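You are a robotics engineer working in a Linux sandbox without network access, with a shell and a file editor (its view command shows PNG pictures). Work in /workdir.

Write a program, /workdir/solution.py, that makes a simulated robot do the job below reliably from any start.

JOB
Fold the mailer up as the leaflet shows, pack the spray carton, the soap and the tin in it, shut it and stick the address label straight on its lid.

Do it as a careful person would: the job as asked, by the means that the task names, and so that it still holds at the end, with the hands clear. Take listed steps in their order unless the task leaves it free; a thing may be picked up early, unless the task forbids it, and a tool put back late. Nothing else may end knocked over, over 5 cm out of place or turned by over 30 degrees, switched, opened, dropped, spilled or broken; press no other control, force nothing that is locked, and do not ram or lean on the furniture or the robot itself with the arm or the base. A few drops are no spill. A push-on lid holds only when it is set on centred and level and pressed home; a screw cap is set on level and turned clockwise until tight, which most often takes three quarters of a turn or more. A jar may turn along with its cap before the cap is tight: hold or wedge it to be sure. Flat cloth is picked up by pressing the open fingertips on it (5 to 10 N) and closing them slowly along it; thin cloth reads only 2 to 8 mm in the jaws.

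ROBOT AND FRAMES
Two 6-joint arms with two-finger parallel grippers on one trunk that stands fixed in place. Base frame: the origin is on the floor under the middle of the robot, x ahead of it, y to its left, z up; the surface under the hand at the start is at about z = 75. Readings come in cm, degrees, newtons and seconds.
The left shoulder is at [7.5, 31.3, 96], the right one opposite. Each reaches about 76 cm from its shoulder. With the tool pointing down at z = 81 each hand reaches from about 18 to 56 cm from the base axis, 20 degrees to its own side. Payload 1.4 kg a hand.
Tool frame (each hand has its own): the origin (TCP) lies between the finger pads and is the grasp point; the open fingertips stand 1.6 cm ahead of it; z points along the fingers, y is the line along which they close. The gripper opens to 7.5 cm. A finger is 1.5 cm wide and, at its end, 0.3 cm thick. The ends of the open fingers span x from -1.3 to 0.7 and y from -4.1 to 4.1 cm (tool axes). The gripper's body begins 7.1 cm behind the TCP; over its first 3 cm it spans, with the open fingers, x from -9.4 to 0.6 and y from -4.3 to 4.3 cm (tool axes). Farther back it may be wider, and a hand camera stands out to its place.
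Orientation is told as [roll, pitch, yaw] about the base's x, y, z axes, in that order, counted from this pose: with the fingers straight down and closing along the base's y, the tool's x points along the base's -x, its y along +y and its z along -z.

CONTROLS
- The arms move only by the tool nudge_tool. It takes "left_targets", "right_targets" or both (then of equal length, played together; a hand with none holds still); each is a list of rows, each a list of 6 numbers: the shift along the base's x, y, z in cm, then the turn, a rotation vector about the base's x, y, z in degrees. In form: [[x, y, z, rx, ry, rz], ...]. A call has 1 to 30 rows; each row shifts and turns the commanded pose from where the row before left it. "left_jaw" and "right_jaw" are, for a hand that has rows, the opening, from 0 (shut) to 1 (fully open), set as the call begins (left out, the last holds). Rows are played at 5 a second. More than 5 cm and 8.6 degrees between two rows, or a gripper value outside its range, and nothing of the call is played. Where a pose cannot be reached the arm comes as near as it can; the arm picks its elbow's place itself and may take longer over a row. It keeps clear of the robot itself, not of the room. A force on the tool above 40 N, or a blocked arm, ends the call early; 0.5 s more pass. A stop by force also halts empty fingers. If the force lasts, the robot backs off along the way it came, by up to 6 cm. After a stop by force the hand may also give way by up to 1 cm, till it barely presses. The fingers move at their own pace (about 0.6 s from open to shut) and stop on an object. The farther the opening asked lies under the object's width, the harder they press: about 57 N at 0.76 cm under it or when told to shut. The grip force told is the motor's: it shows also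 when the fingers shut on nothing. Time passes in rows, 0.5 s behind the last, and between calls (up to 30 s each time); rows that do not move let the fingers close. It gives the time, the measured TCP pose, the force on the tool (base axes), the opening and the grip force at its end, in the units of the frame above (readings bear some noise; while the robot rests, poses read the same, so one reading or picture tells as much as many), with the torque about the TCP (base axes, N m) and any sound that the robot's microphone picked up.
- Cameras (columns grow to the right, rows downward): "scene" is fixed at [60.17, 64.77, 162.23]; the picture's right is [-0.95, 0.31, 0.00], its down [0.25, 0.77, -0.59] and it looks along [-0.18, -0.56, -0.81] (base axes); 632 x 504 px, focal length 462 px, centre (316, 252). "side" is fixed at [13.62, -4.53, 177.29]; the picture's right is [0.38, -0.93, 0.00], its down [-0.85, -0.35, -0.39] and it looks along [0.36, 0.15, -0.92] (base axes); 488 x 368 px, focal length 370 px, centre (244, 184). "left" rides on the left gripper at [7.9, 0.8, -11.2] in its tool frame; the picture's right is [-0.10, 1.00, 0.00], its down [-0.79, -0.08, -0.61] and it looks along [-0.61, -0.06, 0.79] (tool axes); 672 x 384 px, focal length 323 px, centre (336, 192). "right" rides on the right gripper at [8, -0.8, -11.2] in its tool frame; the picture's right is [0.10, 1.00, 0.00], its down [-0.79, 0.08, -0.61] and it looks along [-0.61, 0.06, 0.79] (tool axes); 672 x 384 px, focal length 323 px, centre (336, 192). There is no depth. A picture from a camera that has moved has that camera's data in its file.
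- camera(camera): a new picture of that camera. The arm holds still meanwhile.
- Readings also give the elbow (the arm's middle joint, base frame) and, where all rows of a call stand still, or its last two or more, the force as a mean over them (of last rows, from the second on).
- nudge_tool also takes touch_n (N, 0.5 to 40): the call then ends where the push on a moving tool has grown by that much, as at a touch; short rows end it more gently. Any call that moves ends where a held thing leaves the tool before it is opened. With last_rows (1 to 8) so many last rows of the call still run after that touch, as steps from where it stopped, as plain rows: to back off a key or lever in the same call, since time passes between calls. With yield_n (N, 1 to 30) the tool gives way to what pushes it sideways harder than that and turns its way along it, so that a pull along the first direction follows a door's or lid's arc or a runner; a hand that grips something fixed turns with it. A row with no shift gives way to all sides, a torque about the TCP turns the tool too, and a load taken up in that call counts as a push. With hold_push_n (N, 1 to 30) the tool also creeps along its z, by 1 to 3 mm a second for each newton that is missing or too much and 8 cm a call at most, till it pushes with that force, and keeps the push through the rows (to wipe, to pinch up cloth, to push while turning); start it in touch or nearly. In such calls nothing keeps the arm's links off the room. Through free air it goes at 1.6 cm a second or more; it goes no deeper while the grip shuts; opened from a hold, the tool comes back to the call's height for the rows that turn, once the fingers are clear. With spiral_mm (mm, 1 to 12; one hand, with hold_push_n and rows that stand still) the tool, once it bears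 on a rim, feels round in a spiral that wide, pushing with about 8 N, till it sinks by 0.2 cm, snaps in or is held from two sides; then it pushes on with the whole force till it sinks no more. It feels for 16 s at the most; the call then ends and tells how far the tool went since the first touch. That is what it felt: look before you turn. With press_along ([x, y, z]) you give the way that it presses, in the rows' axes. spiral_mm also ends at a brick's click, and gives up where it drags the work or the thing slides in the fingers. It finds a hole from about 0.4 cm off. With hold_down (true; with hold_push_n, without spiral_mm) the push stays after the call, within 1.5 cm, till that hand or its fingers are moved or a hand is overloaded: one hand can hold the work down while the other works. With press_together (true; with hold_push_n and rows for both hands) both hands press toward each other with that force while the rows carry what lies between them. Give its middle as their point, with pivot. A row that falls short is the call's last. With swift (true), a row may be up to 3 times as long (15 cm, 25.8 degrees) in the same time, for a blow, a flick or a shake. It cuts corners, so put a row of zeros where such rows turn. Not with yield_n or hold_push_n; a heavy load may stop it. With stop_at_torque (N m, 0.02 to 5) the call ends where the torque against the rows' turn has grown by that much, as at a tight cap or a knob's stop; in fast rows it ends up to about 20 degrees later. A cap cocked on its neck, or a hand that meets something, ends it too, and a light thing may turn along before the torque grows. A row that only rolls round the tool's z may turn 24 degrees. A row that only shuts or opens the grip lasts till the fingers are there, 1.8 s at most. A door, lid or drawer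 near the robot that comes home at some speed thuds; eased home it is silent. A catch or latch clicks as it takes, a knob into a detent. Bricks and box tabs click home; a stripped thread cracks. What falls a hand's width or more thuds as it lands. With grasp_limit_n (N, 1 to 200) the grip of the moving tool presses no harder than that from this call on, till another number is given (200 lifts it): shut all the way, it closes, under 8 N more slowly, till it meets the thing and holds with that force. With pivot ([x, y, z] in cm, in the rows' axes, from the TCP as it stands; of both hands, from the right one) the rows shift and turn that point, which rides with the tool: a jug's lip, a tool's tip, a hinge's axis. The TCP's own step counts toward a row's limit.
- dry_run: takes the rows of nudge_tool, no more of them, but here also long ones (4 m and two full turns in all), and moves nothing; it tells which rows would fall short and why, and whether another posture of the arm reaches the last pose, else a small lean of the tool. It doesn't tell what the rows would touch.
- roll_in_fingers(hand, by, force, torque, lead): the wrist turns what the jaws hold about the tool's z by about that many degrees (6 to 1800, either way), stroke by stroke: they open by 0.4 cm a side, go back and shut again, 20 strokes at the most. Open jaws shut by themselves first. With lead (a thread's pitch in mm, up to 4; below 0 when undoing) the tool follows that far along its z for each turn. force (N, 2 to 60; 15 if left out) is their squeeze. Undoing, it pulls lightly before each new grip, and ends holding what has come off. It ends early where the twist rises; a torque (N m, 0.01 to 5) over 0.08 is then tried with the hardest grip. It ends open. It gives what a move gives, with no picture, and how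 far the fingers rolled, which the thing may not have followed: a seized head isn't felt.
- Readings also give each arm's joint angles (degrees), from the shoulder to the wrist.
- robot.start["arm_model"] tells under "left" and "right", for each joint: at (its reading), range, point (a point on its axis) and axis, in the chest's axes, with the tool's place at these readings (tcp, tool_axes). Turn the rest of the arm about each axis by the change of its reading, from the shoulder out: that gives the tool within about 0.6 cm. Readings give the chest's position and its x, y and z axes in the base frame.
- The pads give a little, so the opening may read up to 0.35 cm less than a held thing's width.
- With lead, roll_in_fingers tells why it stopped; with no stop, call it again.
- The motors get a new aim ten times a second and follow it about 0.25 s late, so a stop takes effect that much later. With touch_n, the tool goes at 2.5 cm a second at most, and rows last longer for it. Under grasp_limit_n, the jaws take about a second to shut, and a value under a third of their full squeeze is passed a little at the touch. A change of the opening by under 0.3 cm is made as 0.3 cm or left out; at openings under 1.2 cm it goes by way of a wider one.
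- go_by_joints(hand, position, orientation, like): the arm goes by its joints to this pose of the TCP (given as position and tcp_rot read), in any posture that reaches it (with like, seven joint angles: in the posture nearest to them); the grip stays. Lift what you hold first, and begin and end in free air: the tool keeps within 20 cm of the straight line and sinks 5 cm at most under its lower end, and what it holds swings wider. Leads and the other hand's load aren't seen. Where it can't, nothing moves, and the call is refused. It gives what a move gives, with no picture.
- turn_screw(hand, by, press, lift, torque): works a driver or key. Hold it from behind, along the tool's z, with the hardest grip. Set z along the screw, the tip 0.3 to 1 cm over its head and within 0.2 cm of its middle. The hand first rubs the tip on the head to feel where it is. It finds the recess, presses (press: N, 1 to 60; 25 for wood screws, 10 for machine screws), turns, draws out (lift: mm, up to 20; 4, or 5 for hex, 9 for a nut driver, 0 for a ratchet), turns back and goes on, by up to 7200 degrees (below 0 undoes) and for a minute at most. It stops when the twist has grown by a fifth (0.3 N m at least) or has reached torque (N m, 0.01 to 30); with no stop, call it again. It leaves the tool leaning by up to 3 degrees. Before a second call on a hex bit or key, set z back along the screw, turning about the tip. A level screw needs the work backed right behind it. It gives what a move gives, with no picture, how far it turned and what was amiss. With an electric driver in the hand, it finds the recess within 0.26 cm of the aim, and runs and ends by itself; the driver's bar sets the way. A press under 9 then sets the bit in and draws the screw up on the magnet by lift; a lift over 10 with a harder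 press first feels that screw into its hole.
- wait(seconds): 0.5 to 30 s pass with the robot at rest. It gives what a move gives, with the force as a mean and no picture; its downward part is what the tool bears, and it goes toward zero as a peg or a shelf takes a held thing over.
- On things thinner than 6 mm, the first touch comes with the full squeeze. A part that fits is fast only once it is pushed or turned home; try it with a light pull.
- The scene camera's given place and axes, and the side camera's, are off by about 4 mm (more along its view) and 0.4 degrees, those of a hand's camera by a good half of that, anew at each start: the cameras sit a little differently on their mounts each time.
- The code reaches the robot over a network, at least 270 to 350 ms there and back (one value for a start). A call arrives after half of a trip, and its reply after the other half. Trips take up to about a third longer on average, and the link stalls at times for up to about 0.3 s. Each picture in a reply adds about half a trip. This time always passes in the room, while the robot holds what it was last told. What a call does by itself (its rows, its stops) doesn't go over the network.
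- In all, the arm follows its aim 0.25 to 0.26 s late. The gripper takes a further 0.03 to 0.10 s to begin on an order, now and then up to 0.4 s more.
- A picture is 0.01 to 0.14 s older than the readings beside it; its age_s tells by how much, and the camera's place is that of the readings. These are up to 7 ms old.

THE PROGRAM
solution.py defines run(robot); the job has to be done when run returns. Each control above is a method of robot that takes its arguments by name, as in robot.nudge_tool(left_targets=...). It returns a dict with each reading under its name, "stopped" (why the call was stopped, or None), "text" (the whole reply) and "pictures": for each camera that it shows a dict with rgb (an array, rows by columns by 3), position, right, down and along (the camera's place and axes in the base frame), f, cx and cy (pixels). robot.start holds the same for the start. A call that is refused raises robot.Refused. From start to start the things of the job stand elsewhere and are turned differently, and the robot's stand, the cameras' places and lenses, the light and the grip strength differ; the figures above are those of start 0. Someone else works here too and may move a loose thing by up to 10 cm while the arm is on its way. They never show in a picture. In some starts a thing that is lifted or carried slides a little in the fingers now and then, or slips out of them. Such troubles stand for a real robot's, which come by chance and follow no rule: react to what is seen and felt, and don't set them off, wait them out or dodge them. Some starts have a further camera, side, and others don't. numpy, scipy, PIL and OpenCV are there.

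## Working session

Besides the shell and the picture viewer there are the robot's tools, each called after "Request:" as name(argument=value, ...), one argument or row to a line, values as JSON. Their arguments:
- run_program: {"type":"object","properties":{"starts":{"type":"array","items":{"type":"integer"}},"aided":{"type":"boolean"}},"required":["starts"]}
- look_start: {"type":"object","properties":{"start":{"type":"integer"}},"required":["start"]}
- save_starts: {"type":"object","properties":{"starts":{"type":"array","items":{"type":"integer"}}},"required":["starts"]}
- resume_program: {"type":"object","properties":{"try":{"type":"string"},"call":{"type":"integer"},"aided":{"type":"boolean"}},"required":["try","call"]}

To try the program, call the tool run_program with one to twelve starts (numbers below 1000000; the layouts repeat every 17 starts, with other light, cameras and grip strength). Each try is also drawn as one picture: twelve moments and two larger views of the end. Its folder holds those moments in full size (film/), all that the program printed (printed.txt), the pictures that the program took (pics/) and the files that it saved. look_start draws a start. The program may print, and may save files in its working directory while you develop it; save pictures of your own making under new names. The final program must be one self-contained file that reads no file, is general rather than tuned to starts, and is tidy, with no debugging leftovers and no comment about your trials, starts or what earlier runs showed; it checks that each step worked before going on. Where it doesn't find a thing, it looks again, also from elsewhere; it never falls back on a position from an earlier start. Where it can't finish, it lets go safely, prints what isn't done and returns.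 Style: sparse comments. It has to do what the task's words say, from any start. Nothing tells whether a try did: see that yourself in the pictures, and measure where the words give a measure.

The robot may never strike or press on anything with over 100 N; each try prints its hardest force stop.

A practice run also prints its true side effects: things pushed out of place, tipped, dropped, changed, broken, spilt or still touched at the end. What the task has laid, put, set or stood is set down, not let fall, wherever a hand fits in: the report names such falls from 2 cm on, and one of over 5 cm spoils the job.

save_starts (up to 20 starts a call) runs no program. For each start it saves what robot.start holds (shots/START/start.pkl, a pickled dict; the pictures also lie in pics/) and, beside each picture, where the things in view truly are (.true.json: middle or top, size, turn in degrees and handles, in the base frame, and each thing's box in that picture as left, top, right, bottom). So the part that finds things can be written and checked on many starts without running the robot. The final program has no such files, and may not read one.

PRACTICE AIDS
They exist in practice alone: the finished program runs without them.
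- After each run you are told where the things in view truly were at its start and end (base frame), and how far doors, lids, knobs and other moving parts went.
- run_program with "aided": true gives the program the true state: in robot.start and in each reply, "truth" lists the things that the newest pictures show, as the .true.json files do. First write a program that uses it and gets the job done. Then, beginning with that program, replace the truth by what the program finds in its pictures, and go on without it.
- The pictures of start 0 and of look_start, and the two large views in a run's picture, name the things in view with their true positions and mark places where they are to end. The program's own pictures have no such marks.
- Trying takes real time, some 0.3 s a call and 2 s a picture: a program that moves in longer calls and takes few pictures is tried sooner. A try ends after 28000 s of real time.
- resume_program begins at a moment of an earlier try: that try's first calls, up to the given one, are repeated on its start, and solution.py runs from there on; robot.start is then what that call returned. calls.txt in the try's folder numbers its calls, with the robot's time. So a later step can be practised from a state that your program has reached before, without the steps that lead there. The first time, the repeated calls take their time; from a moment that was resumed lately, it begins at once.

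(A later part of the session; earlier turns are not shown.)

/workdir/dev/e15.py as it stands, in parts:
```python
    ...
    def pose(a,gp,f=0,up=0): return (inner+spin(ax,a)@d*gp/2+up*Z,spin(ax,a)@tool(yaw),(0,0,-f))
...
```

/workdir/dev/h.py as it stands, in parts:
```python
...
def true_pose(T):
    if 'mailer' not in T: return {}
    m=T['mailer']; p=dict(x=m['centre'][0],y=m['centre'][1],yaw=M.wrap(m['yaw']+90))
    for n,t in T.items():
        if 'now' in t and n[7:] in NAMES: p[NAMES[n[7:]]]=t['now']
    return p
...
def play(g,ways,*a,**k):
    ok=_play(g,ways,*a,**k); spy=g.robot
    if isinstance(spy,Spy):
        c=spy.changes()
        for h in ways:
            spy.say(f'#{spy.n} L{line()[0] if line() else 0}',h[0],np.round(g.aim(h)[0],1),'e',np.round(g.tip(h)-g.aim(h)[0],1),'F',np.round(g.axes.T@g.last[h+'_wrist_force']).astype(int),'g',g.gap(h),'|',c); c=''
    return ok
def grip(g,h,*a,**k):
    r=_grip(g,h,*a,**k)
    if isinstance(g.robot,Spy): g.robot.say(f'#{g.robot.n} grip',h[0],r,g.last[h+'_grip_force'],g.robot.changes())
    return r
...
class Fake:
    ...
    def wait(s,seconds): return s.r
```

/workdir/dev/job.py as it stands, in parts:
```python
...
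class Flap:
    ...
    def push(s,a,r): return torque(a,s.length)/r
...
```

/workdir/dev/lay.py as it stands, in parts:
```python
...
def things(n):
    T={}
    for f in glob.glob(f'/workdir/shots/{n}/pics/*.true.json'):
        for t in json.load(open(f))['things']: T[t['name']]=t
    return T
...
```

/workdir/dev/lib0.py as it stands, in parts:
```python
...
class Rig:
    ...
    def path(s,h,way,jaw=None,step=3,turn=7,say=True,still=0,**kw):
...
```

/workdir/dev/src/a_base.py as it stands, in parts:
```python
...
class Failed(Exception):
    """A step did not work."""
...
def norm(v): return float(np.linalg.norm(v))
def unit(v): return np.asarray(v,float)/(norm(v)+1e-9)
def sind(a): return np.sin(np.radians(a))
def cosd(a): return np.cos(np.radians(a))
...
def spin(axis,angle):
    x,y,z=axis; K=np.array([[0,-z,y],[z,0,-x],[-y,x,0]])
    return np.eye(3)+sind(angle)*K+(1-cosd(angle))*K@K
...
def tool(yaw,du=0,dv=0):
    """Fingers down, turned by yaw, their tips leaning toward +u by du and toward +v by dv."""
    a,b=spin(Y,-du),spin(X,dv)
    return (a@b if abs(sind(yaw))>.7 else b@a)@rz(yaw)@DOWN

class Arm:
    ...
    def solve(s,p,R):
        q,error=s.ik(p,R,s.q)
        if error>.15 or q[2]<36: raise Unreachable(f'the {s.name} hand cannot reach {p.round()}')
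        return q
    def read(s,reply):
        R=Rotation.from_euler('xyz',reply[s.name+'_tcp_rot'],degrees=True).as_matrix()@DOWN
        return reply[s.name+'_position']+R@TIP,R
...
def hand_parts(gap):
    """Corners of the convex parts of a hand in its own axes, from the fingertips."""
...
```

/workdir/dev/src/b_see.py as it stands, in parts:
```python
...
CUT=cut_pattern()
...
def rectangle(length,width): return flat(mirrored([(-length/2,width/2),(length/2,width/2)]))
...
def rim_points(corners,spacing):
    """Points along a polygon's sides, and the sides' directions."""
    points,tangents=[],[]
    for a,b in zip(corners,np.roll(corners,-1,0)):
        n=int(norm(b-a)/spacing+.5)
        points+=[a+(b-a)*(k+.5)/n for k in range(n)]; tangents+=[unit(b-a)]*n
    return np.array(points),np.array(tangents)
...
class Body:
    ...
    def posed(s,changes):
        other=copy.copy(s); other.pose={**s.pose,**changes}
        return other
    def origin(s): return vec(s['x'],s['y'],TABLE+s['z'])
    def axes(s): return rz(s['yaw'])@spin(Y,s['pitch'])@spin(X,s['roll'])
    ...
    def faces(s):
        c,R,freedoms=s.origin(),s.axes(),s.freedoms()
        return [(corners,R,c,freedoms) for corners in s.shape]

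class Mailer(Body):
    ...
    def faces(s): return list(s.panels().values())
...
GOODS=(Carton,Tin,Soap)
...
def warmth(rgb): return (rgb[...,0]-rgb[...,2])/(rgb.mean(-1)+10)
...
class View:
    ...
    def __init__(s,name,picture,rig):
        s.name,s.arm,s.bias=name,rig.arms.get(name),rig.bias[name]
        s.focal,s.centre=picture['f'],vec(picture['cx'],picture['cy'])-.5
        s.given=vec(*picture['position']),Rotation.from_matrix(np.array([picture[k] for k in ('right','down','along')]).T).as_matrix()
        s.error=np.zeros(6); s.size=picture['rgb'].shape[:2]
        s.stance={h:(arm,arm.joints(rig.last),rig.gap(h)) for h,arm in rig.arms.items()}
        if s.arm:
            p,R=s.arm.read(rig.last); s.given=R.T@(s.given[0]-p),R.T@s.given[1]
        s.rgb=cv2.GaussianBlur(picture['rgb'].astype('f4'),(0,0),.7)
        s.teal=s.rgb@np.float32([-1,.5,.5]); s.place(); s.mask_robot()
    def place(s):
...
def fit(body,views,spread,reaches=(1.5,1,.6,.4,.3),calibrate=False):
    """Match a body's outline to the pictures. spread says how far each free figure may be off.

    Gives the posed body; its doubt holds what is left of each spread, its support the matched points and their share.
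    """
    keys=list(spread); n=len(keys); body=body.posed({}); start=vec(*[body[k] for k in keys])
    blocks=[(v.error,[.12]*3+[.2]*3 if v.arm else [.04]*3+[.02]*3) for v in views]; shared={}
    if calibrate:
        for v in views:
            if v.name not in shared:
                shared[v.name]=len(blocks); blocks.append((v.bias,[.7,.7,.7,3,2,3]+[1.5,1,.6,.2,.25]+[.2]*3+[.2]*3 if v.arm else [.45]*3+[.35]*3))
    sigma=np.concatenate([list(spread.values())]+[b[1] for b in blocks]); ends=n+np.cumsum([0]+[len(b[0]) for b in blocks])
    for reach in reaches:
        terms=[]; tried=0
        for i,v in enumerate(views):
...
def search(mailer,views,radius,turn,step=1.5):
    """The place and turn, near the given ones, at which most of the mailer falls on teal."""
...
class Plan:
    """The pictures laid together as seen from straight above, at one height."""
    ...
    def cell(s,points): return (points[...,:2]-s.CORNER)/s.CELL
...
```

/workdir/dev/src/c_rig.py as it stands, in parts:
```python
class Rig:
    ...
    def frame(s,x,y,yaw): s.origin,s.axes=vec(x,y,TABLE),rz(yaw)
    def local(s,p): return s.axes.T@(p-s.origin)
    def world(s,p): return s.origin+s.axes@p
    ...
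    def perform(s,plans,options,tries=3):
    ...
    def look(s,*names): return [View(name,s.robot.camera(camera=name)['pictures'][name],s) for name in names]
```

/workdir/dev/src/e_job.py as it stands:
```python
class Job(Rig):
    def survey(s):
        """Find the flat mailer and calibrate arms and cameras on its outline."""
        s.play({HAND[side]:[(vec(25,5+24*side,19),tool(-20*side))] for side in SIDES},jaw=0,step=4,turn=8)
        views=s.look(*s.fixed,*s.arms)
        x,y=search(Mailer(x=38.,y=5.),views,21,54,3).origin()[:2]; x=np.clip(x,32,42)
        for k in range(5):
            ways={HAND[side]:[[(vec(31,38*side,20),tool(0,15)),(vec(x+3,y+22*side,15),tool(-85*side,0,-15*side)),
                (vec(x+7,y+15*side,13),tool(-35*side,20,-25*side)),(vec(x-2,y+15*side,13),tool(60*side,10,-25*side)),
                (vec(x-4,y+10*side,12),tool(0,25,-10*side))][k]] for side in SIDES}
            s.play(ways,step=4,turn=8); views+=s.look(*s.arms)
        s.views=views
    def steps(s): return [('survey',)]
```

View /tmp/m.png

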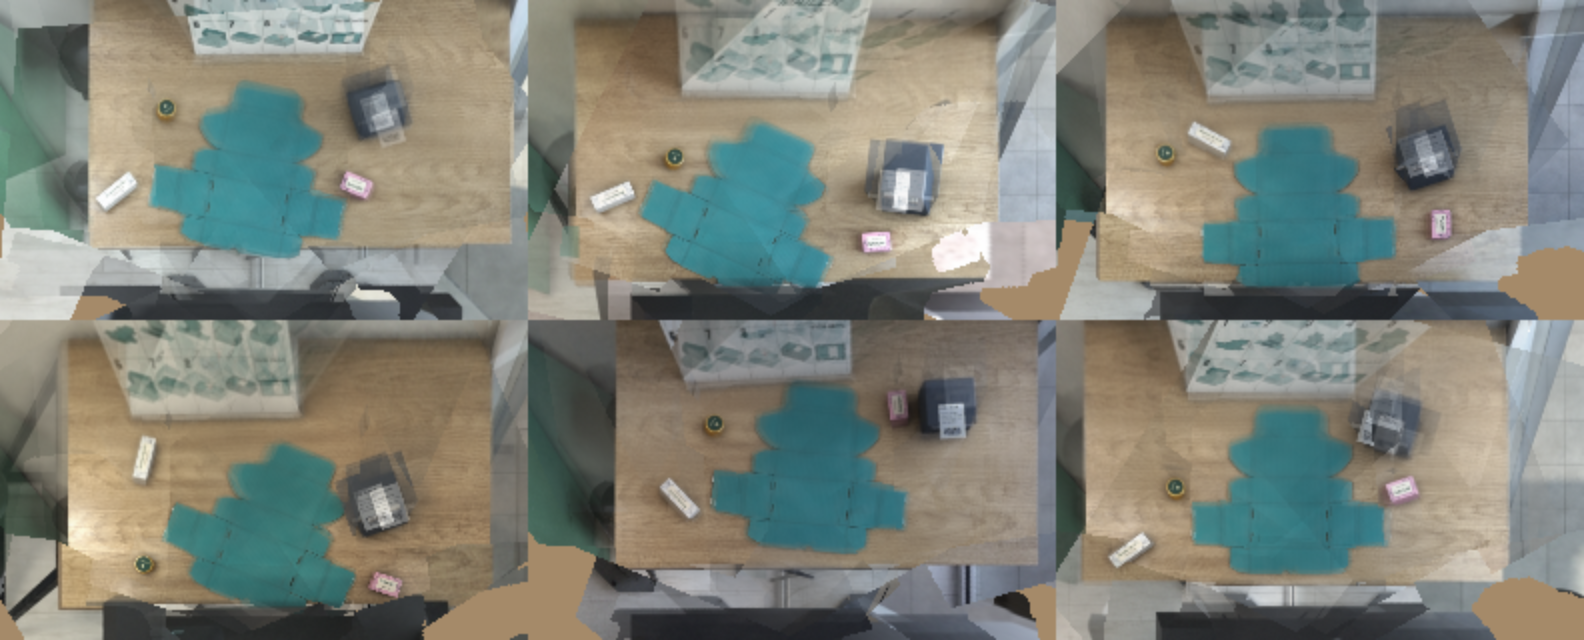

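```bash
cd /workdir; python3 - <<'E'
p='dev/src/b_see.py'; t=open(p).read()
t=t.replace("[.12]*3+[.2]*3 if v.arm else [.04]*3+[.02]*3","v.slack")
t=t.replace("        s.error=np.zeros(6);","        s.slack=np.repeat([.1,.15],3)*(1+norm(s.arm.force)/10) if s.arm else np.repeat([.05,.03],3)\n        s.error=np.zeros(6);")
open(p,'w').write(t)
E
cat > dev/src/d_look.py <<'E'
def hand_points(p,R,gap):
    share=np.linspace(0,1,7)[:,None,None,None]
    return p+np.vstack([(part[:,None]*share+part*(1-share)).reshape(-1,3) for part in hand_parts(gap)])@R.T
def distance(points,blocks):
    """The least distance of points from blocks, each given by its axes, middle and half sizes."""
    return min([np.linalg.norm(np.maximum(np.abs((points-c)@R)-half,0),axis=-1).min() for R,c,half in blocks],default=99.)
def blocks_of(body):
    if isinstance(body,Mailer):
        return [(R,t+R@(corners.max(0)+corners.min(0))/2,np.ptp(corners,axis=0)/2+.15*Z) for corners,R,t,_ in body.faces()]
    R,c=body.axes(),body.origin(); half=vec(*body.size)/2
    if isinstance(body,Label): return [(R,c+R@vec(4.3,0,3.75),vec(6,5.9,3.8)),(R,c+7.4*Z,vec(4,3,.2))]
    return [(R,c+half[2]*Z,half)]
def footprint(body):
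    return np.vstack([c+rim_points(rectangle(*2*half[:2]),1)[0]@R.T for R,c,half in blocks_of(body) if half[:2].min()>.3])*[1,1,0]+TABLE*Z
def reaching(side,p,yaw=0,least=5):
    """A hand pointing down at p, leaning back toward its shoulder as far as the distance asks."""
    out=vec(p[0]-6,p[1]-30*side,0); lean=np.interp(norm(out)+.5*max(p[2]-TABLE-8,0),[30,45,56,65],[least,max(least,9),27,46])
    return spin(unit(np.cross(out,Z)),lean)@tool(yaw)

class Watcher(Rig):
    """Keeps track of the mailer and of the other things on the table."""
    def survey(s):
        """Find the flat mailer, calibrate arms and cameras on its outline, then find all else."""
        spread=dict(x=3,y=3,yaw=8); s.firm=set()
        for _ in range(3):
            s.frame(0,0,0)
            s.play({HAND[side]:[(vec(25,5+24*side,19),tool(-20*side))] for side in SIDES},jaw=0,step=4,turn=8)
            views=s.look(*s.fixed,*s.arms)
            mailer=fit(search(Mailer(x=38.,y=5.),views,21,54,3),views,spread,(4,3,2,1.5,1,.6,.4),True)
            x,y=np.clip(mailer['x'],32,42),np.clip(mailer['y'],-8,16)
            for u,v,z,yaw,du,out in ((31-x,None,20,0,15,0),(3,22,15,-85,0,15),(7,15,13,-35,20,25),(-2,15,13,60,10,25),(-4,10,12,0,25,10)):
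                s.play({HAND[side]:[(vec(x+u,y+v*side if v else 38*side,z),tool(yaw*side,du,-out*side))] for side in SIDES},step=4,turn=8)
                views+=s.look(*s.arms)
            mailer=fit(mailer,views,spread,(2.5,2,1.5,1,.6,.4,.3),True)
            if mailer.support[1]>.85: break
            for bias in s.bias.values(): bias[:]=0
        else: raise Failed('the flat mailer was not found')
        for arm in s.arms.values(): arm.goal=arm.fk(arm.q)[:2]
        s.adopt(mailer); s.things={}
        for kind in GOODS+(Label,): s.find(kind,views)
        s.measure_table(Plan(views,0))
    def adopt(s,mailer): s.mailer=mailer; s.frame(mailer['x'],mailer['y'],mailer['yaw'])
    def measure_table(s,plan):
        """Find the table's front and side edges, and the foot of the leaflet that stands at its back."""
        known=np.zeros(plan.seen.shape,'u1')
        for R,c,half in sum(map(blocks_of,[s.mailer,*s.things.values()]),[]):
            cv2.fillPoly(known,[np.int32(plan.cell(c+rectangle(*2*half[:2]+2)@R.T)[:,::-1])],1)
        open_=plan.seen&(known==0); warm=warmth(plan.rgb); middle=np.s_[50:100,70:210]
        wood=np.where(open_,np.sign(warm-.5*np.median(warm[middle][open_[middle]])),0)
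        front=np.cumsum(wood[:70,70:210].sum(1)).argmin(); across=np.cumsum(wood[front+4:front+80].sum(0))
        back=np.cumsum(cv2.blur(wood[90:140],(15,1)),0).argmax(0)+90
        s.edge=plan.CORNER[0]+plan.CELL*front; s.width=plan.CORNER[1]+plan.CELL*vec(across[:100].argmin(),170+across[170:].argmax())
        s.foot=plan.CORNER[0]+plan.CELL*np.percentile(back[128:176],30)
    def find(s,kind,views,near=None):
        """Find a thing in the pictures; failing that, look for it from elsewhere."""
        for x,y in ((31,38),(42,28),(30,16),(40,44),(30,-16),(31,-38),(None,None)):
            plan=Plan(views,kind.size[2]); options=[plan.spot(kind)]+([plan.spot(kind,near)] if near is not None else [])
            for thing,likeness in options[::-1]:
                if likeness<.4: continue
                thing=fit(thing,views,dict(x=1,y=1,yaw=10),(1,.7,.5,.3,.3))
                if thing.support[0]>25 and thing.support[1]>.5: s.things[kind]=thing; return thing
            if x is None: raise Failed(f'the {kind.name} was not found')
            side=kind.side*int(np.sign(y)); h=HAND[side]; p=vec(x,kind.side*y,TABLE+20)
            s.go(h,(s.aim(h)[0]*[1,1,0]+18*Z,None),(s.local(p),s.axes.T@reaching(side,p,0,12)),step=4,turn=8)
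            views=views[-4:]+s.look(h,*s.fixed)
    def locate(s,expected={},hands=HAND.values()):
        """Measure the mailer's place and creases, and move the frame to it.

        expected gives the creases that were just worked: an angle, or the least, likeliest and greatest.
        """
        views=s.look(*s.fixed,*hands); guess=s.mailer.posed({k:np.median(a) for k,a in expected.items()})
        spread=dict(x=1.5,y=1.5,yaw=5,**{}); spread.update({k:1 if k in s.firm else 10 if k in expected else 4 for k in guess.pose if k in CUT})
        def agreement(mailer): return sum(v.agreement(mailer) for v in views)
        def refine(mailer):
            for v in views: v.error[:]=0; v.place()
            mailer=fit(mailer,views,spread); spans={k:a for k,a in expected.items() if np.ndim(a)}
            for k,(least,likely,greatest) in spans.items():
                angles=[mailer[k],*np.arange(least,greatest+1,6.)]
                mailer=max((mailer.posed({k:a}) for a in angles),key=lambda m:agreement(m)-.03*abs(m[k]-likely))
            return fit(mailer,views,spread,(.8,.5,.3)) if spans else mailer
        mailer=refine(guess)
        if mailer.support[1]<.7: mailer=max(mailer,refine(search(guess,views,12,22.5)),key=agreement)
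        s.adopt(mailer)
        return mailer
    def park(s,*sides):
        """Lift hands clear, to where their cameras overlook the mailer."""
        ways={}
        for side in sides or SIDES:
            p=s.aim(HAND[side])[0]; spot=s.origin+vec(-6,22*side,18); spot[0]=np.clip(spot[0],25,36)
            ways[HAND[side]]=[vec(*p[:2],max(p[2],12)),(s.local(spot),s.axes.T@reaching(side,spot,-15*side))]
        s.play(ways,step=4,turn=8)
    def obstacles(s,*but):
        leaning=spin(Y,30); leaflet=(leaning,vec(s.foot,10,TABLE)+leaning@vec(5,0,15),vec(5,30,20))
        shelf=(np.eye(3),vec(0,0,TABLE),vec(15.5,70,11.5))
        return [leaflet,shelf]+[b for body in (s.mailer,*s.things.values()) if type(body) not in but for b in blocks_of(body)]
    def room(s,h,p,R,gap,blocks):
        """How far a hand would stay from the blocks in a pose of the base frame; below zero if it cannot get there."""
        try: s.arms[h].solve(p,R)
        except Unreachable: return -1.
        return distance(hand_points(p,R,gap),blocks)
E
cat > dev/src/e_fold.py <<'E'
def torque(angle,length):
    """What it takes to bend a fresh crease, in N cm."""
    return .03*length*min(angle,13+.43*(angle-13))

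class Flap:
    """Poses for raising a flat panel with the outer finger, which pushes on its cut edge and then on its underside."""
    GAP=5
    def __init__(s,u,v,depth): s.side,s.hinge,s.depth=int(np.sign(v)),vec(u,v,.15),depth
    def at(s,angle,radius,tilt=8,along=0,across=0,lift=0,down=0):
        out=s.side*Y; Q,T=spin(s.side*X,angle),spin(s.side*X,-tilt)
        return s.hinge+Q@(out*radius+(lift-.15)*Z)-T@out*s.GAP/2,T@tool(0,6),Q@(across*Z-along*out)-down*Z

def on_front(side,inward,v,radius=4.3,push=(0,0),out=30):
    """A pose with the jaws across the front wall while that leans out a little."""
    return vec(-5.64,side*v,.15)+spin(Y,-11)@vec(inward,0,radius),tool(-90*side,11,-out*side),vec(push[0],push[1]*side,0)
def on_back_ear(side,wall,du,down=0,back=0):
    R=tool(0,du)
    return vec(5.64,9.4*side,.15)+spin(Y,-wall)@vec(4.4,0,3.2)-R[:,2]*back,R,-down*Z
def on_inner_wall(outer,top,inner,along):
    """The v and z of a point on the outer face of the inner side wall."""
    def way(angle): return vec(cosd(angle),sind(angle))
    return vec(9.83,.15)+6.9*way(outer)+.68*way(outer+top)+along*way(outer+top+inner)+.2*way(outer+top+inner-90)
def astride(side,z,down=0,out=0): return vec(3,9.5*side,z),tool(0,45),vec(0,out*side,-down)

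class Folder(Watcher):
    """Makes the open box out of the flat mailer."""
    def hover(s,h,*way,**options): return s.go(h,*way,step=3.5,turn=8,free=True,**options)
    def press(s,h,p,R,force):
        s.hover(h,(p-10*R[:,2],R),p+1.4*Z,jaw=0); s.go(h,p,(p,None,-force*Z),step=.7)
    def withdraw(s,h,by=9):
        p,R=s.aim(h); s.go(h,p,p-R[:,2]*by)
    def bear_down(s,h,force): s.go(h,(*s.aim(h),-force*Z))
    def drag(s,goal):
        """Slide the flat mailer under two fingertips."""
        for _ in range(3):
            shift,turn=s.local(vec(*goal,TABLE)),-s.mailer['yaw']
            if norm(shift)<.9 and abs(turn)<2.5: return
            early=s.axes.T@Y*max(goal[1]-s.mailer['y'],0)
            def at(side,t,push=0):
                def spot(t): return rz(turn*t)@vec(0,13.5*side,.3)+shift*t+early*(min(2*t,1)-t)
                return spot(t),s.axes.T@reaching(side,s.world(spot(t)),0,3),push*(.35*unit(spot(t)-spot(t-.01))-Z)
            s.play({HAND[side]:[(at(side,0)[0]+z*Z,at(side,0)[1]) for z in (11,5)] for side in SIDES},jaw=0,step=3.5,turn=8,free=True)
            was=s.origin; s.locate()
            if norm(s.origin-was)>1.5: continue
            s.play({HAND[side]:[at(side,0)[0]+1.3*Z,at(side,0),(*at(side,0)[:2],-8*Z)] for side in SIDES},step=.9)
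            s.play({HAND[side]:[at(side,t,8) for t in np.linspace(0,1,9)[1:]] for side in SIDES},step=1,turn=3,still=1)
            s.play({HAND[side]:[at(side,1),at(side,1)[0]+11*Z] for side in SIDES})
            s.locate(dict(x=goal[0],y=goal[1],yaw=0))
        if norm(s.local(vec(*goal,TABLE)))>2.5 or abs(s.mailer['yaw'])>6: raise Failed('the mailer would not slide')
    def pick_edge(s,flap):
        """Catch a flat panel's cut edge on a fingertip, by friction."""
        h,r=HAND[flap.side],flap.depth
        for _ in range(4):
            s.hover(h,flap.at(0,r+1.1,lift=8),jaw=flap.GAP); s.locate(hands=[h])
            s.hover(h,flap.at(0,r+1.1,lift=3),flap.at(0,r+1.1,lift=1.2))
            s.go(h,flap.at(0,r+1.1,down=4),flap.at(0,r-.2,along=3.5,down=4),flap.at(0,r,along=8.5,down=4),step=.5,still=1)
            s.go(h,flap.at(0,r,along=8.5,down=2),flap.at(0,r,along=8.5),flap.at(8,r,along=8.5,across=1),step=.2)
            if (s.tip(h)-s.aim(h)[0])[1]*flap.side>-2.2: return
            s.go(h,flap.at(0,r,lift=2.5))
    def raise_flaps(s,side):
        """Bend up the end of a side panel, so that a finger fits under it later, and fold the back ear."""
        h,other=HAND[side],HAND[-side]; inner,top,ear=('inner',side),('top',side),('back ear',side)
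        def raised(): return s.mailer[inner]+s.mailer[top]>12
        for _ in range(4):
            if raised() and s.mailer[ear]>72: return
            s.press(other,vec(7,-3.5*side,.3),tool(0,20,30*side),20)
            if not raised():
                flap=Flap(1,17.1*side,6.9); r=flap.depth; s.pick_edge(flap)
                s.go(h,*[flap.at(a,r,along=9,across=1.5) for a in (20,30,40,50,60)],step=.8)
                s.go(h,flap.at(45,r,along=2),flap.at(30,r+1),flap.at(35,r+3),step=1.5)
                s.mailer.pose.update({inner:20,top:5})
            if s.mailer[ear]<=72:
                flap=Flap(8.5,9.48*side,5.12); r=flap.depth
                if s.mailer[ear]<9:
                    s.pick_edge(flap); s.go(h,*[flap.at(a,r,along=9,across=1.5) for a in (18,28,38)],step=.6)
                    s.go(h,flap.at(25,r,along=3),flap.at(15,r+1),step=1)
                else: s.hover(h,flap.at(0,r+1.5,15,lift=9),flap.at(15,r+1),jaw=flap.GAP)
                s.go(h,flap.at(3,r+1.3,28),flap.at(0,r+.8,30,down=1),step=1)
                s.go(h,flap.at(0,r-.6,30,2,down=1),flap.at(15,r-1,30,2,1),*[flap.at(a,3.8,30,1,torque(a,6.3)/3.8) for a in (30,45,65)],step=.7)
                over=[flap.at(a,3.8,np.interp(a,[90,150],[28,18]),0,torque(a,6.3)/3.8,-.15) for a in np.linspace(80,172,8)]
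                s.go(h,*over,flap.at(176,3.8,18,0,12,-.15),step=1.2,still=3)
                s.go(h,*[flap.at(a,r,20) for a,r in ((172,3.8),(150,3.8),(120,4),(90,4.5),(80,8))],step=1.5)
            s.withdraw(other); s.park(); s.locate({inner:(0,20,36),ear:(0,90,102)})
        raise Failed('the flaps did not stay up')
    def raise_front(s):
        """Tip the mailer by a back ear, take the front wall from below, stand it up and crease it."""
        h,other,v='right','left',-5.5
        def finger(p,du,out,gap,force=ZERO):
            R=tool(90,du,out); return vec(*p)-R[:,1]*gap/2,R,force
        def wall(angle,radius,out,du,share,along=0):
            Q=spin(Y,angle); return finger(vec(-5.64,v,.15)+Q@vec(-radius,0,-.2),du,out,5,Q@vec(along*share,0,share*torque(angle,19)/radius))
        R=tool(0,24); ear=vec(10.24,9.48+3.6*cosd(s.mailer['back ear',1]),3.75)+R[:,2]; hinge=vec(12.53,0,.15)
        def tipped(angle): return hinge+spin(Y,angle)@(ear-hinge),spin(Y,angle)@R
        s.hover(other,(ear-9*R[:,2],R),ear-4*R[:,2],jaw=4); s.go(other,ear,step=1.5,free=True); s.grip(other,0,30)
        s.go(other,tipped(7),tipped(15),step=1,turn=3,still=1)
        s.hover(h,finger((-12.9,v,13),5,15,7.5),finger((-12.9,v,8),15,15,7.5),jaw=7.5)
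        s.go(h,finger((-12.8,v,4.7),20,15,7.5),finger((-10.9,v,3.8),20,15,7.5),step=1)
        s.play({h:[s.aim(h)],other:[tipped(15),tipped(8)]},jaw={h:0},step=.5,turn=2,grasp_limit_n=30)
        s.grip(h,0,30); s.grip(other,3); s.withdraw(other,6)
        s.go(h,finger((-5.64,v,5.6),0,25,0),step=1,turn=4); s.go(h,finger((-5.64,v,3.2),0,25,0),step=1)
        s.locate({'front':88}); s.press(other,vec(1.5,5,.3),tool(-90,0,-30),18); s.locate()
        s.go(h,wall(85,3.6,28,3,.3),wall(80,5.9,30,12,.6,-3),jaw=5,brace=other,step=1)
        s.go(h,*[wall(a,5.7,30,10,1.1) for a in (90,105,118,127)],brace=other,step=1); s.wait(20)
        s.go(h,*[wall(a,5.7,30,10,share) for a,share in ((115,.7),(100,.3),(80,0))],on_front(-1,0,4.5),brace=other,step=1.5)
        s.grip(h,0,40); s.withdraw(other,10); s.go(h,s.aim(h),(*s.aim(h),-10*Z))
    def fold_front_ear(s,side):
        """Sweep a front ear round and pinch it flat on the wall, which the other hand holds."""
        h,other=HAND[side],HAND[-side]
        def finger(inward,v,gap=5.4,radius=4.3,push=(0,0)): return on_front(side,inward-gap/2,v,radius,push,34)
        s.hover(h,finger(-2.2,16,radius=11),jaw=5.4); s.locate({'front':79}); s.hover(h,finger(-2.2,13.5))
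        s.go(h,*[finger(n,v,push=F) for n,v,F in ((0,13.5,(.5,0)),(2,13.1,(1.5,-.5)),(3.3,11.9,(1.5,-1)),(3.4,10.2,(.5,-2)))],step=1,brace=other)
        s.go(h,finger(3.3,9.8,4.2,push=(0,-2)),finger(3.3,7.8,4.2,push=(0,-3)),jaw=4.2,step=.7,brace=other,grasp_limit_n=200)
        s.go(h,finger(.1,7,0),jaw=0,step=.3,brace=other,grasp_limit_n=30); s.grip(h,0,30); s.bear_down(h,10)
        s.mailer.pose['front ear',side]=168
    def leave_front(s,side):
        h=HAND[side]; v=abs(s.aim(h)[0][1])
        s.go(h,on_front(side,0,v),on_front(side,1,v),jaw=4.2,step=.4,grasp_limit_n=200)
        s.go(h,on_front(side,1,v+1,8.5),on_front(side,1,v+3,12))
    def fold_front(s):
        s.raise_front(); s.fold_front_ear(1); s.leave_front(-1); s.fold_front_ear(-1); s.leave_front(1)
        s.locate({('front ear',1):92}); s.press('left',vec(1,5,.3),tool(-90,0,-30),18); s.leave_front(-1); s.withdraw('left',10); s.park()
        s.locate({'front':(30,68,90),**{('front ear',side):(0,90,108) for side in SIDES}})
    def take_back_ear(s,side,wall,du):
        h=HAND[side]; s.hover(h,on_back_ear(side,wall,du+3,back=8),on_back_ear(side,wall,du+1,back=3),jaw=4)
        s.go(h,on_back_ear(side,wall,du),step=1.5,free=True); s.grip(h,0,40)
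    def raise_back(s):
        """Turn the back wall up by its ears, hand over hand, and push the mailer to where the side walls are rolled."""
        h,other='right','left'
        s.take_back_ear(1,0,2); s.go(other,*[on_back_ear(1,a,a+2,4) for a in (10,20,30,40,50)],turn=5,still=1)
        s.locate({'back':48,'lid':-3}); s.take_back_ear(-1,48,6)
        s.grip(other,4); s.go(other,on_back_ear(1,50,50,back=4),(vec(-3,14,14),tool(0,30,-10)))
        s.go(h,*[on_back_ear(-1,a,a-42,down) for a,down in ((58,4),(70,5),(82,7),(90,10),(96,12))],turn=5,still=1)
        p,R=s.aim(h); shift=s.axes.T@X*(41.5-s.mailer['x'])
        s.go(h,(p,R,-5*Z),(p+shift,R,2*unit(shift)-5*Z),(p+shift,R,-12*Z),step=.7,still=1)
        s.mailer.pose['x']=41.5
    def bar_walls(s):
        """Hold front and back wall upright between the left hand's open fingers, which rest on the ears."""
        h,other='left','right'; R=tool(-90,0,-45)
        def at(u,z,force=ZERO): return vec(u,4,z-.45),R,force
        s.go(h,(vec(-7,15,15),tool(0,20,-30)),jaw=5.6,step=3,turn=8); s.locate({'back':90,'lid':0,'front':s.mailer['front']})
        a=s.mailer['front']; u,z=-2.74+2.6*sind(a)-6.56*cosd(a),.15+6.56*sind(a)+2.6*cosd(a)
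        s.go(h,(vec(-5,10,14),tool(-70,10,-35)),at(u,11),at(u,z+1.2),step=3,turn=8,free=True)
        s.go(h,at(u,z+.1),at(u,z,vec(1,0,-4)),at(u+.8,z-.1,vec(3,0,-6)),at(-.3,6.7,vec(2,0,-10)),at(-.4,6.7,-22*Z),step=.4,still=1)
        p=s.aim(other)[0]; s.go(other,p,step=.7); s.grip(other,3); s.go(other,p+vec(-2,0,5),(p+vec(-2,-7,9),tool(0,20,20)))
        s.go(h,at(-.5,6.7,vec(-2.5,0,-20)),jaw=6.8,still=2); s.locate({'front':87,'back':87})
    def unbar(s):
        p=s.aim('left')[0]
        s.go('left',p,p+vec(-.3,0,1.5),p+vec(-4,0,4),(vec(-6,10,14),tool(-70,10,-35)),(vec(-7,15,15),tool(0,20,-30)),step=3,turn=8)
        s.locate()
    def roll_wall(s,side):
        """Lift a side panel, roll it over the ears and pinch it down till its tabs click into the base."""
        h=HAND[side]
        def finger(at,out,gap=0,push=(0,0),u=-.5,du=25):
            R=tool(0,du,-out*side); return vec(u,at[0]*side,at[1])+R[:,1]*side*gap/2,R,vec(0,push[0]*side,push[1])
        def under(angles,out): return finger(on_inner_wall(*angles,6.6)+vec(.6,0)-2*vec(sind(out-14),cosd(out-14)),out)
        s.hover(h,finger((26,9),30),finger((26,1.2),38),jaw=0)
        s.go(h,finger((23.2,.7),38),under((13,6,22),38),under((30,12,26),32),finger(on_inner_wall(45,16,30,4.7),25),finger(on_inner_wall(60,25,32,4.7),20),step=1.2)
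        s.go(h,finger(on_inner_wall(68,14,52,4.9),20,7.5),jaw=7.5,step=.6,grasp_limit_n=200)
        s.go(h,finger((6,9.6),17,7.5,(-1,-1)),finger((4.7,7.6),15,7.5,(0,-2)),step=1)
        s.go(h,finger((4.9,5.6),8,5.8,(0,-2)),jaw=5.8,step=.5); s.go(h,finger((5.6,4.4),3,4.6,(0,-2)),jaw=4.6,step=.5)
        s.go(h,finger((6.3,3.6),0,3.8,(0,-1),3,45),jaw=3.8,step=.8,turn=5)
        s.go(h,astride(side,3.2),jaw=0,step=.3,grasp_limit_n=7,still=3); s.grip(h,0,7)
        s.seat_wall(side)
        creases={(name,side):90 for name in ('outer','top','inner','front ear','back ear')}
        s.mailer.pose.update(creases,front=90,back=90); s.firm|={*creases,'front','back'}
    def seat_wall(s,side):
        """With the palm on the wall's top, work the jaws till the tabs are heard to go home."""
        h=HAND[side]; arm=s.arms[h]; arm.contact=vec(.5,0,-8.7); s.heard=''
        s.go(h,astride(side,1.8,3),step=.5,still=1); z=s.tip(h)[2]
        for _ in range(5):
            s.go(h,astride(side,z,2),still=1); s.grip(h,0); s.go(h,astride(side,z,20,4),still=1)
            s.go(h,astride(side,z,np.clip(47-s.last[h+'_wrist_force'][2],15,32),4),still=1)
            for _ in range(3):
                home='click' in s.heard; s.grip(h,1.3); s.grip(h,0)
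                if home: break
            if 'click' in s.heard: break
        s.grip(h,1.3); s.go(h,astride(side,z,8)); s.grip(h,0,30); arm.contact=ZERO
        if 'click' not in s.heard: raise Failed('the tabs did not click home')
    def carry(s,goal):
        """Slide the box by its side walls, which both hands hold, and let go."""
        shift,turn=s.local(vec(*goal,TABLE)),-s.mailer['yaw']; held={h:s.tip(h) for h in s.arms}
        s.play({h:[(rz(turn*t)@p+shift*t,rz(turn*t)@tool(0,45),-2*Z) for t in np.linspace(0,1,5)] for h,p in held.items()},step=1,turn=3,still=1)
        s.adopt(s.mailer.posed(dict(x=goal[0],y=goal[1],yaw=0)))
        s.play({h:[s.aim(h)] for h in s.arms},jaw=2.6,still=2,grasp_limit_n=200)
        s.play({h:[s.aim(h)[0]+vec(-2,0,3),(s.aim(h)[0]+vec(-4,0,8),tool(0,35)),(vec(-5,14*side,13),tool(0,20))] for side,h in HAND.items()})
        s.park(); s.locate()
E
cat > dev/src/f_shut.py <<'E'
def on_lid(lid,tuck,along,v,off=.2):
    """A point off the outside of the lid (along below 0) or of its tuck flap, counted from the crease between them."""
    corner=vec(5.64,v,7.04)+spin(Y,-lid)@Z*10.97
    return corner+spin(Y,-lid-(tuck if along>0 else 0))@vec(off,0,along)

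class Closer(Folder):
    """Folds the lid's flaps and shuts it."""
    def hold_lid(s,side):
        h=HAND[side]; R=tool(-90*side,0,-52*side); p=vec(5.64,3.4*side,16.8)
        s.hover(h,(vec(3,20*side,19),R),vec(5.64,11*side,19.5),jaw=5); s.go(h,vec(5.64,6*side,18.7),p,step=1.5,free=True)
        s.grip(h,0); s.bear_down(h,6)
    def leave_lid(s,side):
        h=HAND[side]; s.go(h,s.aim(h)); s.grip(h,4.7); s.go(h,vec(5.64,6*side,18.7),vec(5.64,11*side,19.5),vec(7,19*side,19))
    def fold_wing(s,side):
        """Sweep a wing round with one finger and squeeze it toward the lid, which the other hand holds."""
        h,other=HAND[side],HAND[-side]; R=tool(-90*side,0,-55*side); r=4.2
        def finger(angle,gap=4.7,share=1,radius=r):
            Q=rz(side*angle); force=Q@X*-share*torque(max(angle,0),10)/radius*vec(angle<90,1,0)
            return vec(5.64,8.7*side,13.6)+Q@vec(.2,radius*side,0)+X*gap/2,R,force
        s.hover(h,finger(-12,radius=10),finger(-20),jaw=4.7)
        s.go(h,*[finger(a) for a in (0,20,40,60,80,100,115)],step=.8,still=1,brace=other)
        for a in (138,163):
            gap=r*sind(a)-.2*cosd(a)+.15; s.go(h,finger(a,gap),jaw=gap,step=.6,still=1,brace=other)
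        s.go(h,finger(163,7.5,0)[0]-X*(7.5-gap),jaw=7.5,step=1,brace=other,still=1)
        s.go(h,s.aim(h)[0]+9*side*Y,vec(3,18*side,18)); s.mailer.pose['wing',side]=87
    def fold_wings(s):
        s.hold_lid(-1); s.locate(); s.fold_wing(1); s.locate(); s.hold_lid(1); s.leave_lid(-1); s.locate(); s.fold_wing(-1); s.leave_lid(1)
        s.park(); s.locate({('wing',side):(0,87,105) for side in SIDES})
    def crease_tuck(s):
        """Pinch the tuck flap and turn it down, bending the lid back, while the other hand holds the front wall."""
        h,other='right','left'; spot=vec(-5.64,5.5,5.6)
        def pinch(lid,tuck,share=1,back=0):
            R=tool(90,lid+tuck,40); force=(torque(tuck,16.6)+torque(-lid,17.4))/11*share
            return on_lid(lid,tuck,4.5,-2,0)-R[:,2]*back,R,spin(Y,-lid)@X*force
        s.hover(other,(vec(-5,17,15),tool(-90,0,-45)),spot+vec(0,2,5),jaw=4); s.go(other,spot,step=1.5,free=True); s.grip(other,0); s.bear_down(other,8)
        s.locate(); s.hover(h,(vec(3,-17,22),pinch(0,15)[1]),pinch(0,4,0,6),jaw=4.5); s.go(h,pinch(0,0),step=1.5); s.grip(h,0)
        s.go(h,*[pinch(0,a) for a in range(10,71,10)],turn=5,still=1,brace=other)
        for a in (15,30,45): s.go(h,pinch(7-a,71+a),pinch(-a,78+a),step=.7,still=1,brace=other)
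        s.wait(15)
        s.go(h,*[pinch(*step) for step in ((-32,108,.6),(-18,92,.3),(-5,76,0),(5,71,-.2))],step=.8,turn=5,still=1,brace=other)
        s.grip(h,3); s.go(h,pinch(3,71,0,4),(vec(-3,-6,24),tool(90,35,25)))
        s.go(other,s.aim(other)); s.grip(other,3.5); s.go(other,spot+vec(0,1,4),vec(-5,17,13))
        s.park(1); s.locate({'lid':(-30,-12,12),'tuck':(0,74,96)})
    def shut(s):
        """Bring the lid down with the tuck flap drawn in between the right hand's fingers, then press it home with the left."""
        h,other,v='right','left',-4
        def finger(lid,tuck,gap,du=0,down=0):
            R=tool(90,du,35); force=spin(Y,-lid)@X*-torque(lid+12,17.4)/7*(gap<5)-down*Z
            return on_lid(lid,tuck,4.2,v)-R[:,1]*gap/2,R,force
        def above(du,gap,off):
            R=tool(90,du,35); return on_lid(66,0,-3.5,v,off)+R[:,1]*gap/2,R
        def pressing(lid,force=0,off=.2): return on_lid(lid,0,-3,6,off),tool(-90,0,-35),spin(Y,-lid)@X*-force
        p,R,_=finger(s.mailer['lid'],s.mailer['tuck'],5.6,5); s.hover(h,(p+2.5*Z,R),p+Z,jaw=5.6)
        for lid,tuck,down in ((-5,82,1),(3,92,2),(12,103,3)): s.go(h,finger(lid,tuck,5.6,0,down),step=.7,still=1)
        s.go(h,finger(22,120,4.4,0,1),jaw=4.4,step=.6,still=1)
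        s.go(h,*[finger(lid,120,4.4,lid-25,1) for lid in (30,40,50,57,66)],step=.6,turn=3,still=1)
        s.locate({'lid':68,'tuck':112},[other])
        s.hover(other,pressing(66,0,5),pressing(66,0,1.5),jaw=0); s.go(other,pressing(68,3),step=.5,still=1)
        s.go(h,above(5,5,.7),jaw=5,turn=4,still=1); s.go(h,above(0,6,5),(vec(-3,-20,15),tool(70,0,35)),jaw=6)
        for lid,force in ((77,4),(86,5),(90,10),(90,18)): s.go(other,pressing(lid,force),step=.5,still=1)
        s.wait(15); s.go(other,pressing(90),pressing(90,0,6))
        s.mailer.pose['tuck']=88; s.park(); s.locate({'lid':(42,90,90)})
E
cat > dev/src/h_job.py <<'E'
class Job(Closer):
    def steps(s): return [('survey',)]
E
rm dev/src/e_job.py; cat > dev/dry2.py <<'E'
import sys; sys.path.insert(0,'/workdir/dev')
from h import *
from main import *
def fake(n,at=None,record=None):
    f=Fake(n); g=Job(f); p=true_pose(f.T); g.firm=set(); g.foot=80; g.edge=17; g.width=(-52,52); g.things={}
    for k in GOODS+(Label,):
        t=f.T[k.name]; g.things[k]=k(x=t['centre'][0],y=t['centre'][1],yaw=t['yaw']+90*(k==Label))
    g.adopt(Mailer(x=p['x'],y=p['y'],yaw=p['yaw']) if at is None else Mailer(x=at[0],y=at[1]))
    g.locate=lambda expected={},hands=None:g.adopt(g.mailer.posed({k:np.median(a) for k,a in expected.items()})) or g.mailer
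    g.look=lambda *a:[]; g.find=lambda kind,*a,**k:g.things[kind]
    send=g.send
    def snd(**k): r=send(**k); g.heard+='click'; return r
    g.send=snd; perform=g.perform
    def perf(plans,options,*a):
        if record:
            for h,P in plans.items():
                for p,R,F in P[::2]+P[-1:]: record(g,h,p,R,F,7.5*options.get(h+'_jaw',g.gap(h)/7.5))
        return perform(plans,options,*a)
    g.perform=perf; g.play({HAND[s]:[(g.local(vec(27,5+25*s,93)),tool(0))] for s in SIDES})
    return g
FOLD=[('raise_flaps',1),('raise_flaps',-1),('fold_front',),('raise_back',),('bar_walls',),('roll_wall',-1),('unbar',),('roll_wall',1)]
def where(): return [f'{f.name}:{f.lineno}' for f in traceback.extract_stack() if '/src/' in f.filename and 'c_rig' not in f.filename][-1]
def attempt(g,L):
    for name,*a in L:
        try: getattr(g,name)(*a)
        except Failed as e: return f'{name}{a} '+[f'{f.name}:{f.lineno}' for f in traceback.extract_tb(e.__traceback__) if '/src/' in f.filename and 'c_rig' not in f.filename and 'a_base' not in f.filename and f.name!='hover'][-1]+f' {e}'
    return 'ok'
E
cat > /tmp/t8.py <<'E'
import sys; sys.path.insert(0,'/workdir/dev')
from dry2 import *
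low=[];shelf={}
def rec(g,h,p,R,F,gap):
    P=hand_points(p,R,gap)-g.origin; P=P[P[:,2]<12.5]
    if len(P):
        low.append(np.c_[P[P[:,2]<8.3],np.full((P[:,2]<8.3).sum(),g.origin[0]>41)][::3]); k=where(); shelf[k]=min(shelf.get(k,0),P[:,0].min().round(1))
print(attempt(fake(3,(35,10),rec),FOLD+[('carry',(41.5,5))]))
print({k:float(v) for k,v in shelf.items() if v<-14})
P=np.vstack(low)
for late in(0,1):
  for z in(2.4,8.3):
    Q=P[(P[:,2]<z)&(P[:,3]==late)]; print(late,z,' '.join(f"{u}:{q[:,1].min():.0f}/{q[:,1].max():.0f}" for u in range(-20,24,2) for q in[Q[np.abs(Q[:,0]-u)<=1]] if len(q)))
for x in(33,38):
    for y in(4,12,17): print(x,y,attempt(fake(3,(x,y)),FOLD))
for x,y in((41.5,0),(41.5,5),(41.5,10),(41.5,15),(39,12)):
    g=fake(3,(x,y)); print(x,y,attempt(g,[('fold_wings',),('crease_tuck',),('shut',)]))
E
time python3 /tmp/t8.py
```

```text
ok
{'hover:27': -18.4, 'raise_front:97': -18.4, 'raise_front:98': -14.6, 'fold_front_ear:111': -17.7, 'raise_back:131': -15.6, 'raise_back:132': -16.6, 'raise_back:134': -16.6, 'bar_walls:144': -18.6, 'roll_wall:157': -16.3, 'roll_wall:160': -15.6, 'roll_wall:161': -16.0, 'roll_wall:162': -15.2, 'seat_wall:169': -15.2, 'seat_wall:171': -15.2, 'seat_wall:172': -15.2, 'seat_wall:177': -15.2, 'carry:182': -18.1, 'carry:184': -18.1, 'carry:185': -20.5}
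0 2.4 0:-26/26 2:-26/26 6:-6/6 8:-18/18 10:-18/18
0 8.3 -18:-18/18 -16:-18/18 -14:-29/29 -12:-29/29 -10:-29/29 -8:-17/17 -6:-17/17 -4:-16/16 -2:-14/21 0:-29/29 2:-29/29 4:-29/29 6:-29/29 8:-29/29 10:-29/29 12:-22/22 14:-22/22 16:-22/22 18:-23/23
1 2.4 -18:-19/13 -16:-19/13 -14:-19/13 -12:-19/12 -6:-19/-8 -4:-19/14 -2:-28/28 0:-28/28 2:-17/11 4:-11/11
1 8.3 -20:-14/13 -18:-19/13 -16:-34/34 -14:-34/34 -12:-34/34 -10:-17/15 -8:-21/15 -6:-36/36 -4:-36/35 -2:-37/37 0:-36/36 2:-37/37 4:-37/37
33 4 ok
33 12 ok
33 17 fold_front[] fold_front_ear:110 the left hand cannot reach [23. 32. 85.]
38 4 ok
38 12 raise_back[] take_back_ear:124 the right hand cannot reach [43.  3. 88.]
38 17 raise_flaps[-1] pick_edge:54 the right hand cannot reach [46.  4. 83.]
41.5 0 ok
41.5 5 fold_wings[] leave_lid:13 the left hand cannot reach [48. 24. 94.]
41.5 10 fold_wings[] fold_wing:20 the left hand cannot reach [52. 28. 89.]
41.5 15 fold_wings[] fold_wing:20 the left hand cannot reach [50. 33. 89.]
39 12 fold_wings[] fold_wing:20 the left hand cannot reach [49. 30. 89.]
real	0m15.436s
user	0m15.237s
sys	0m0.165s
```

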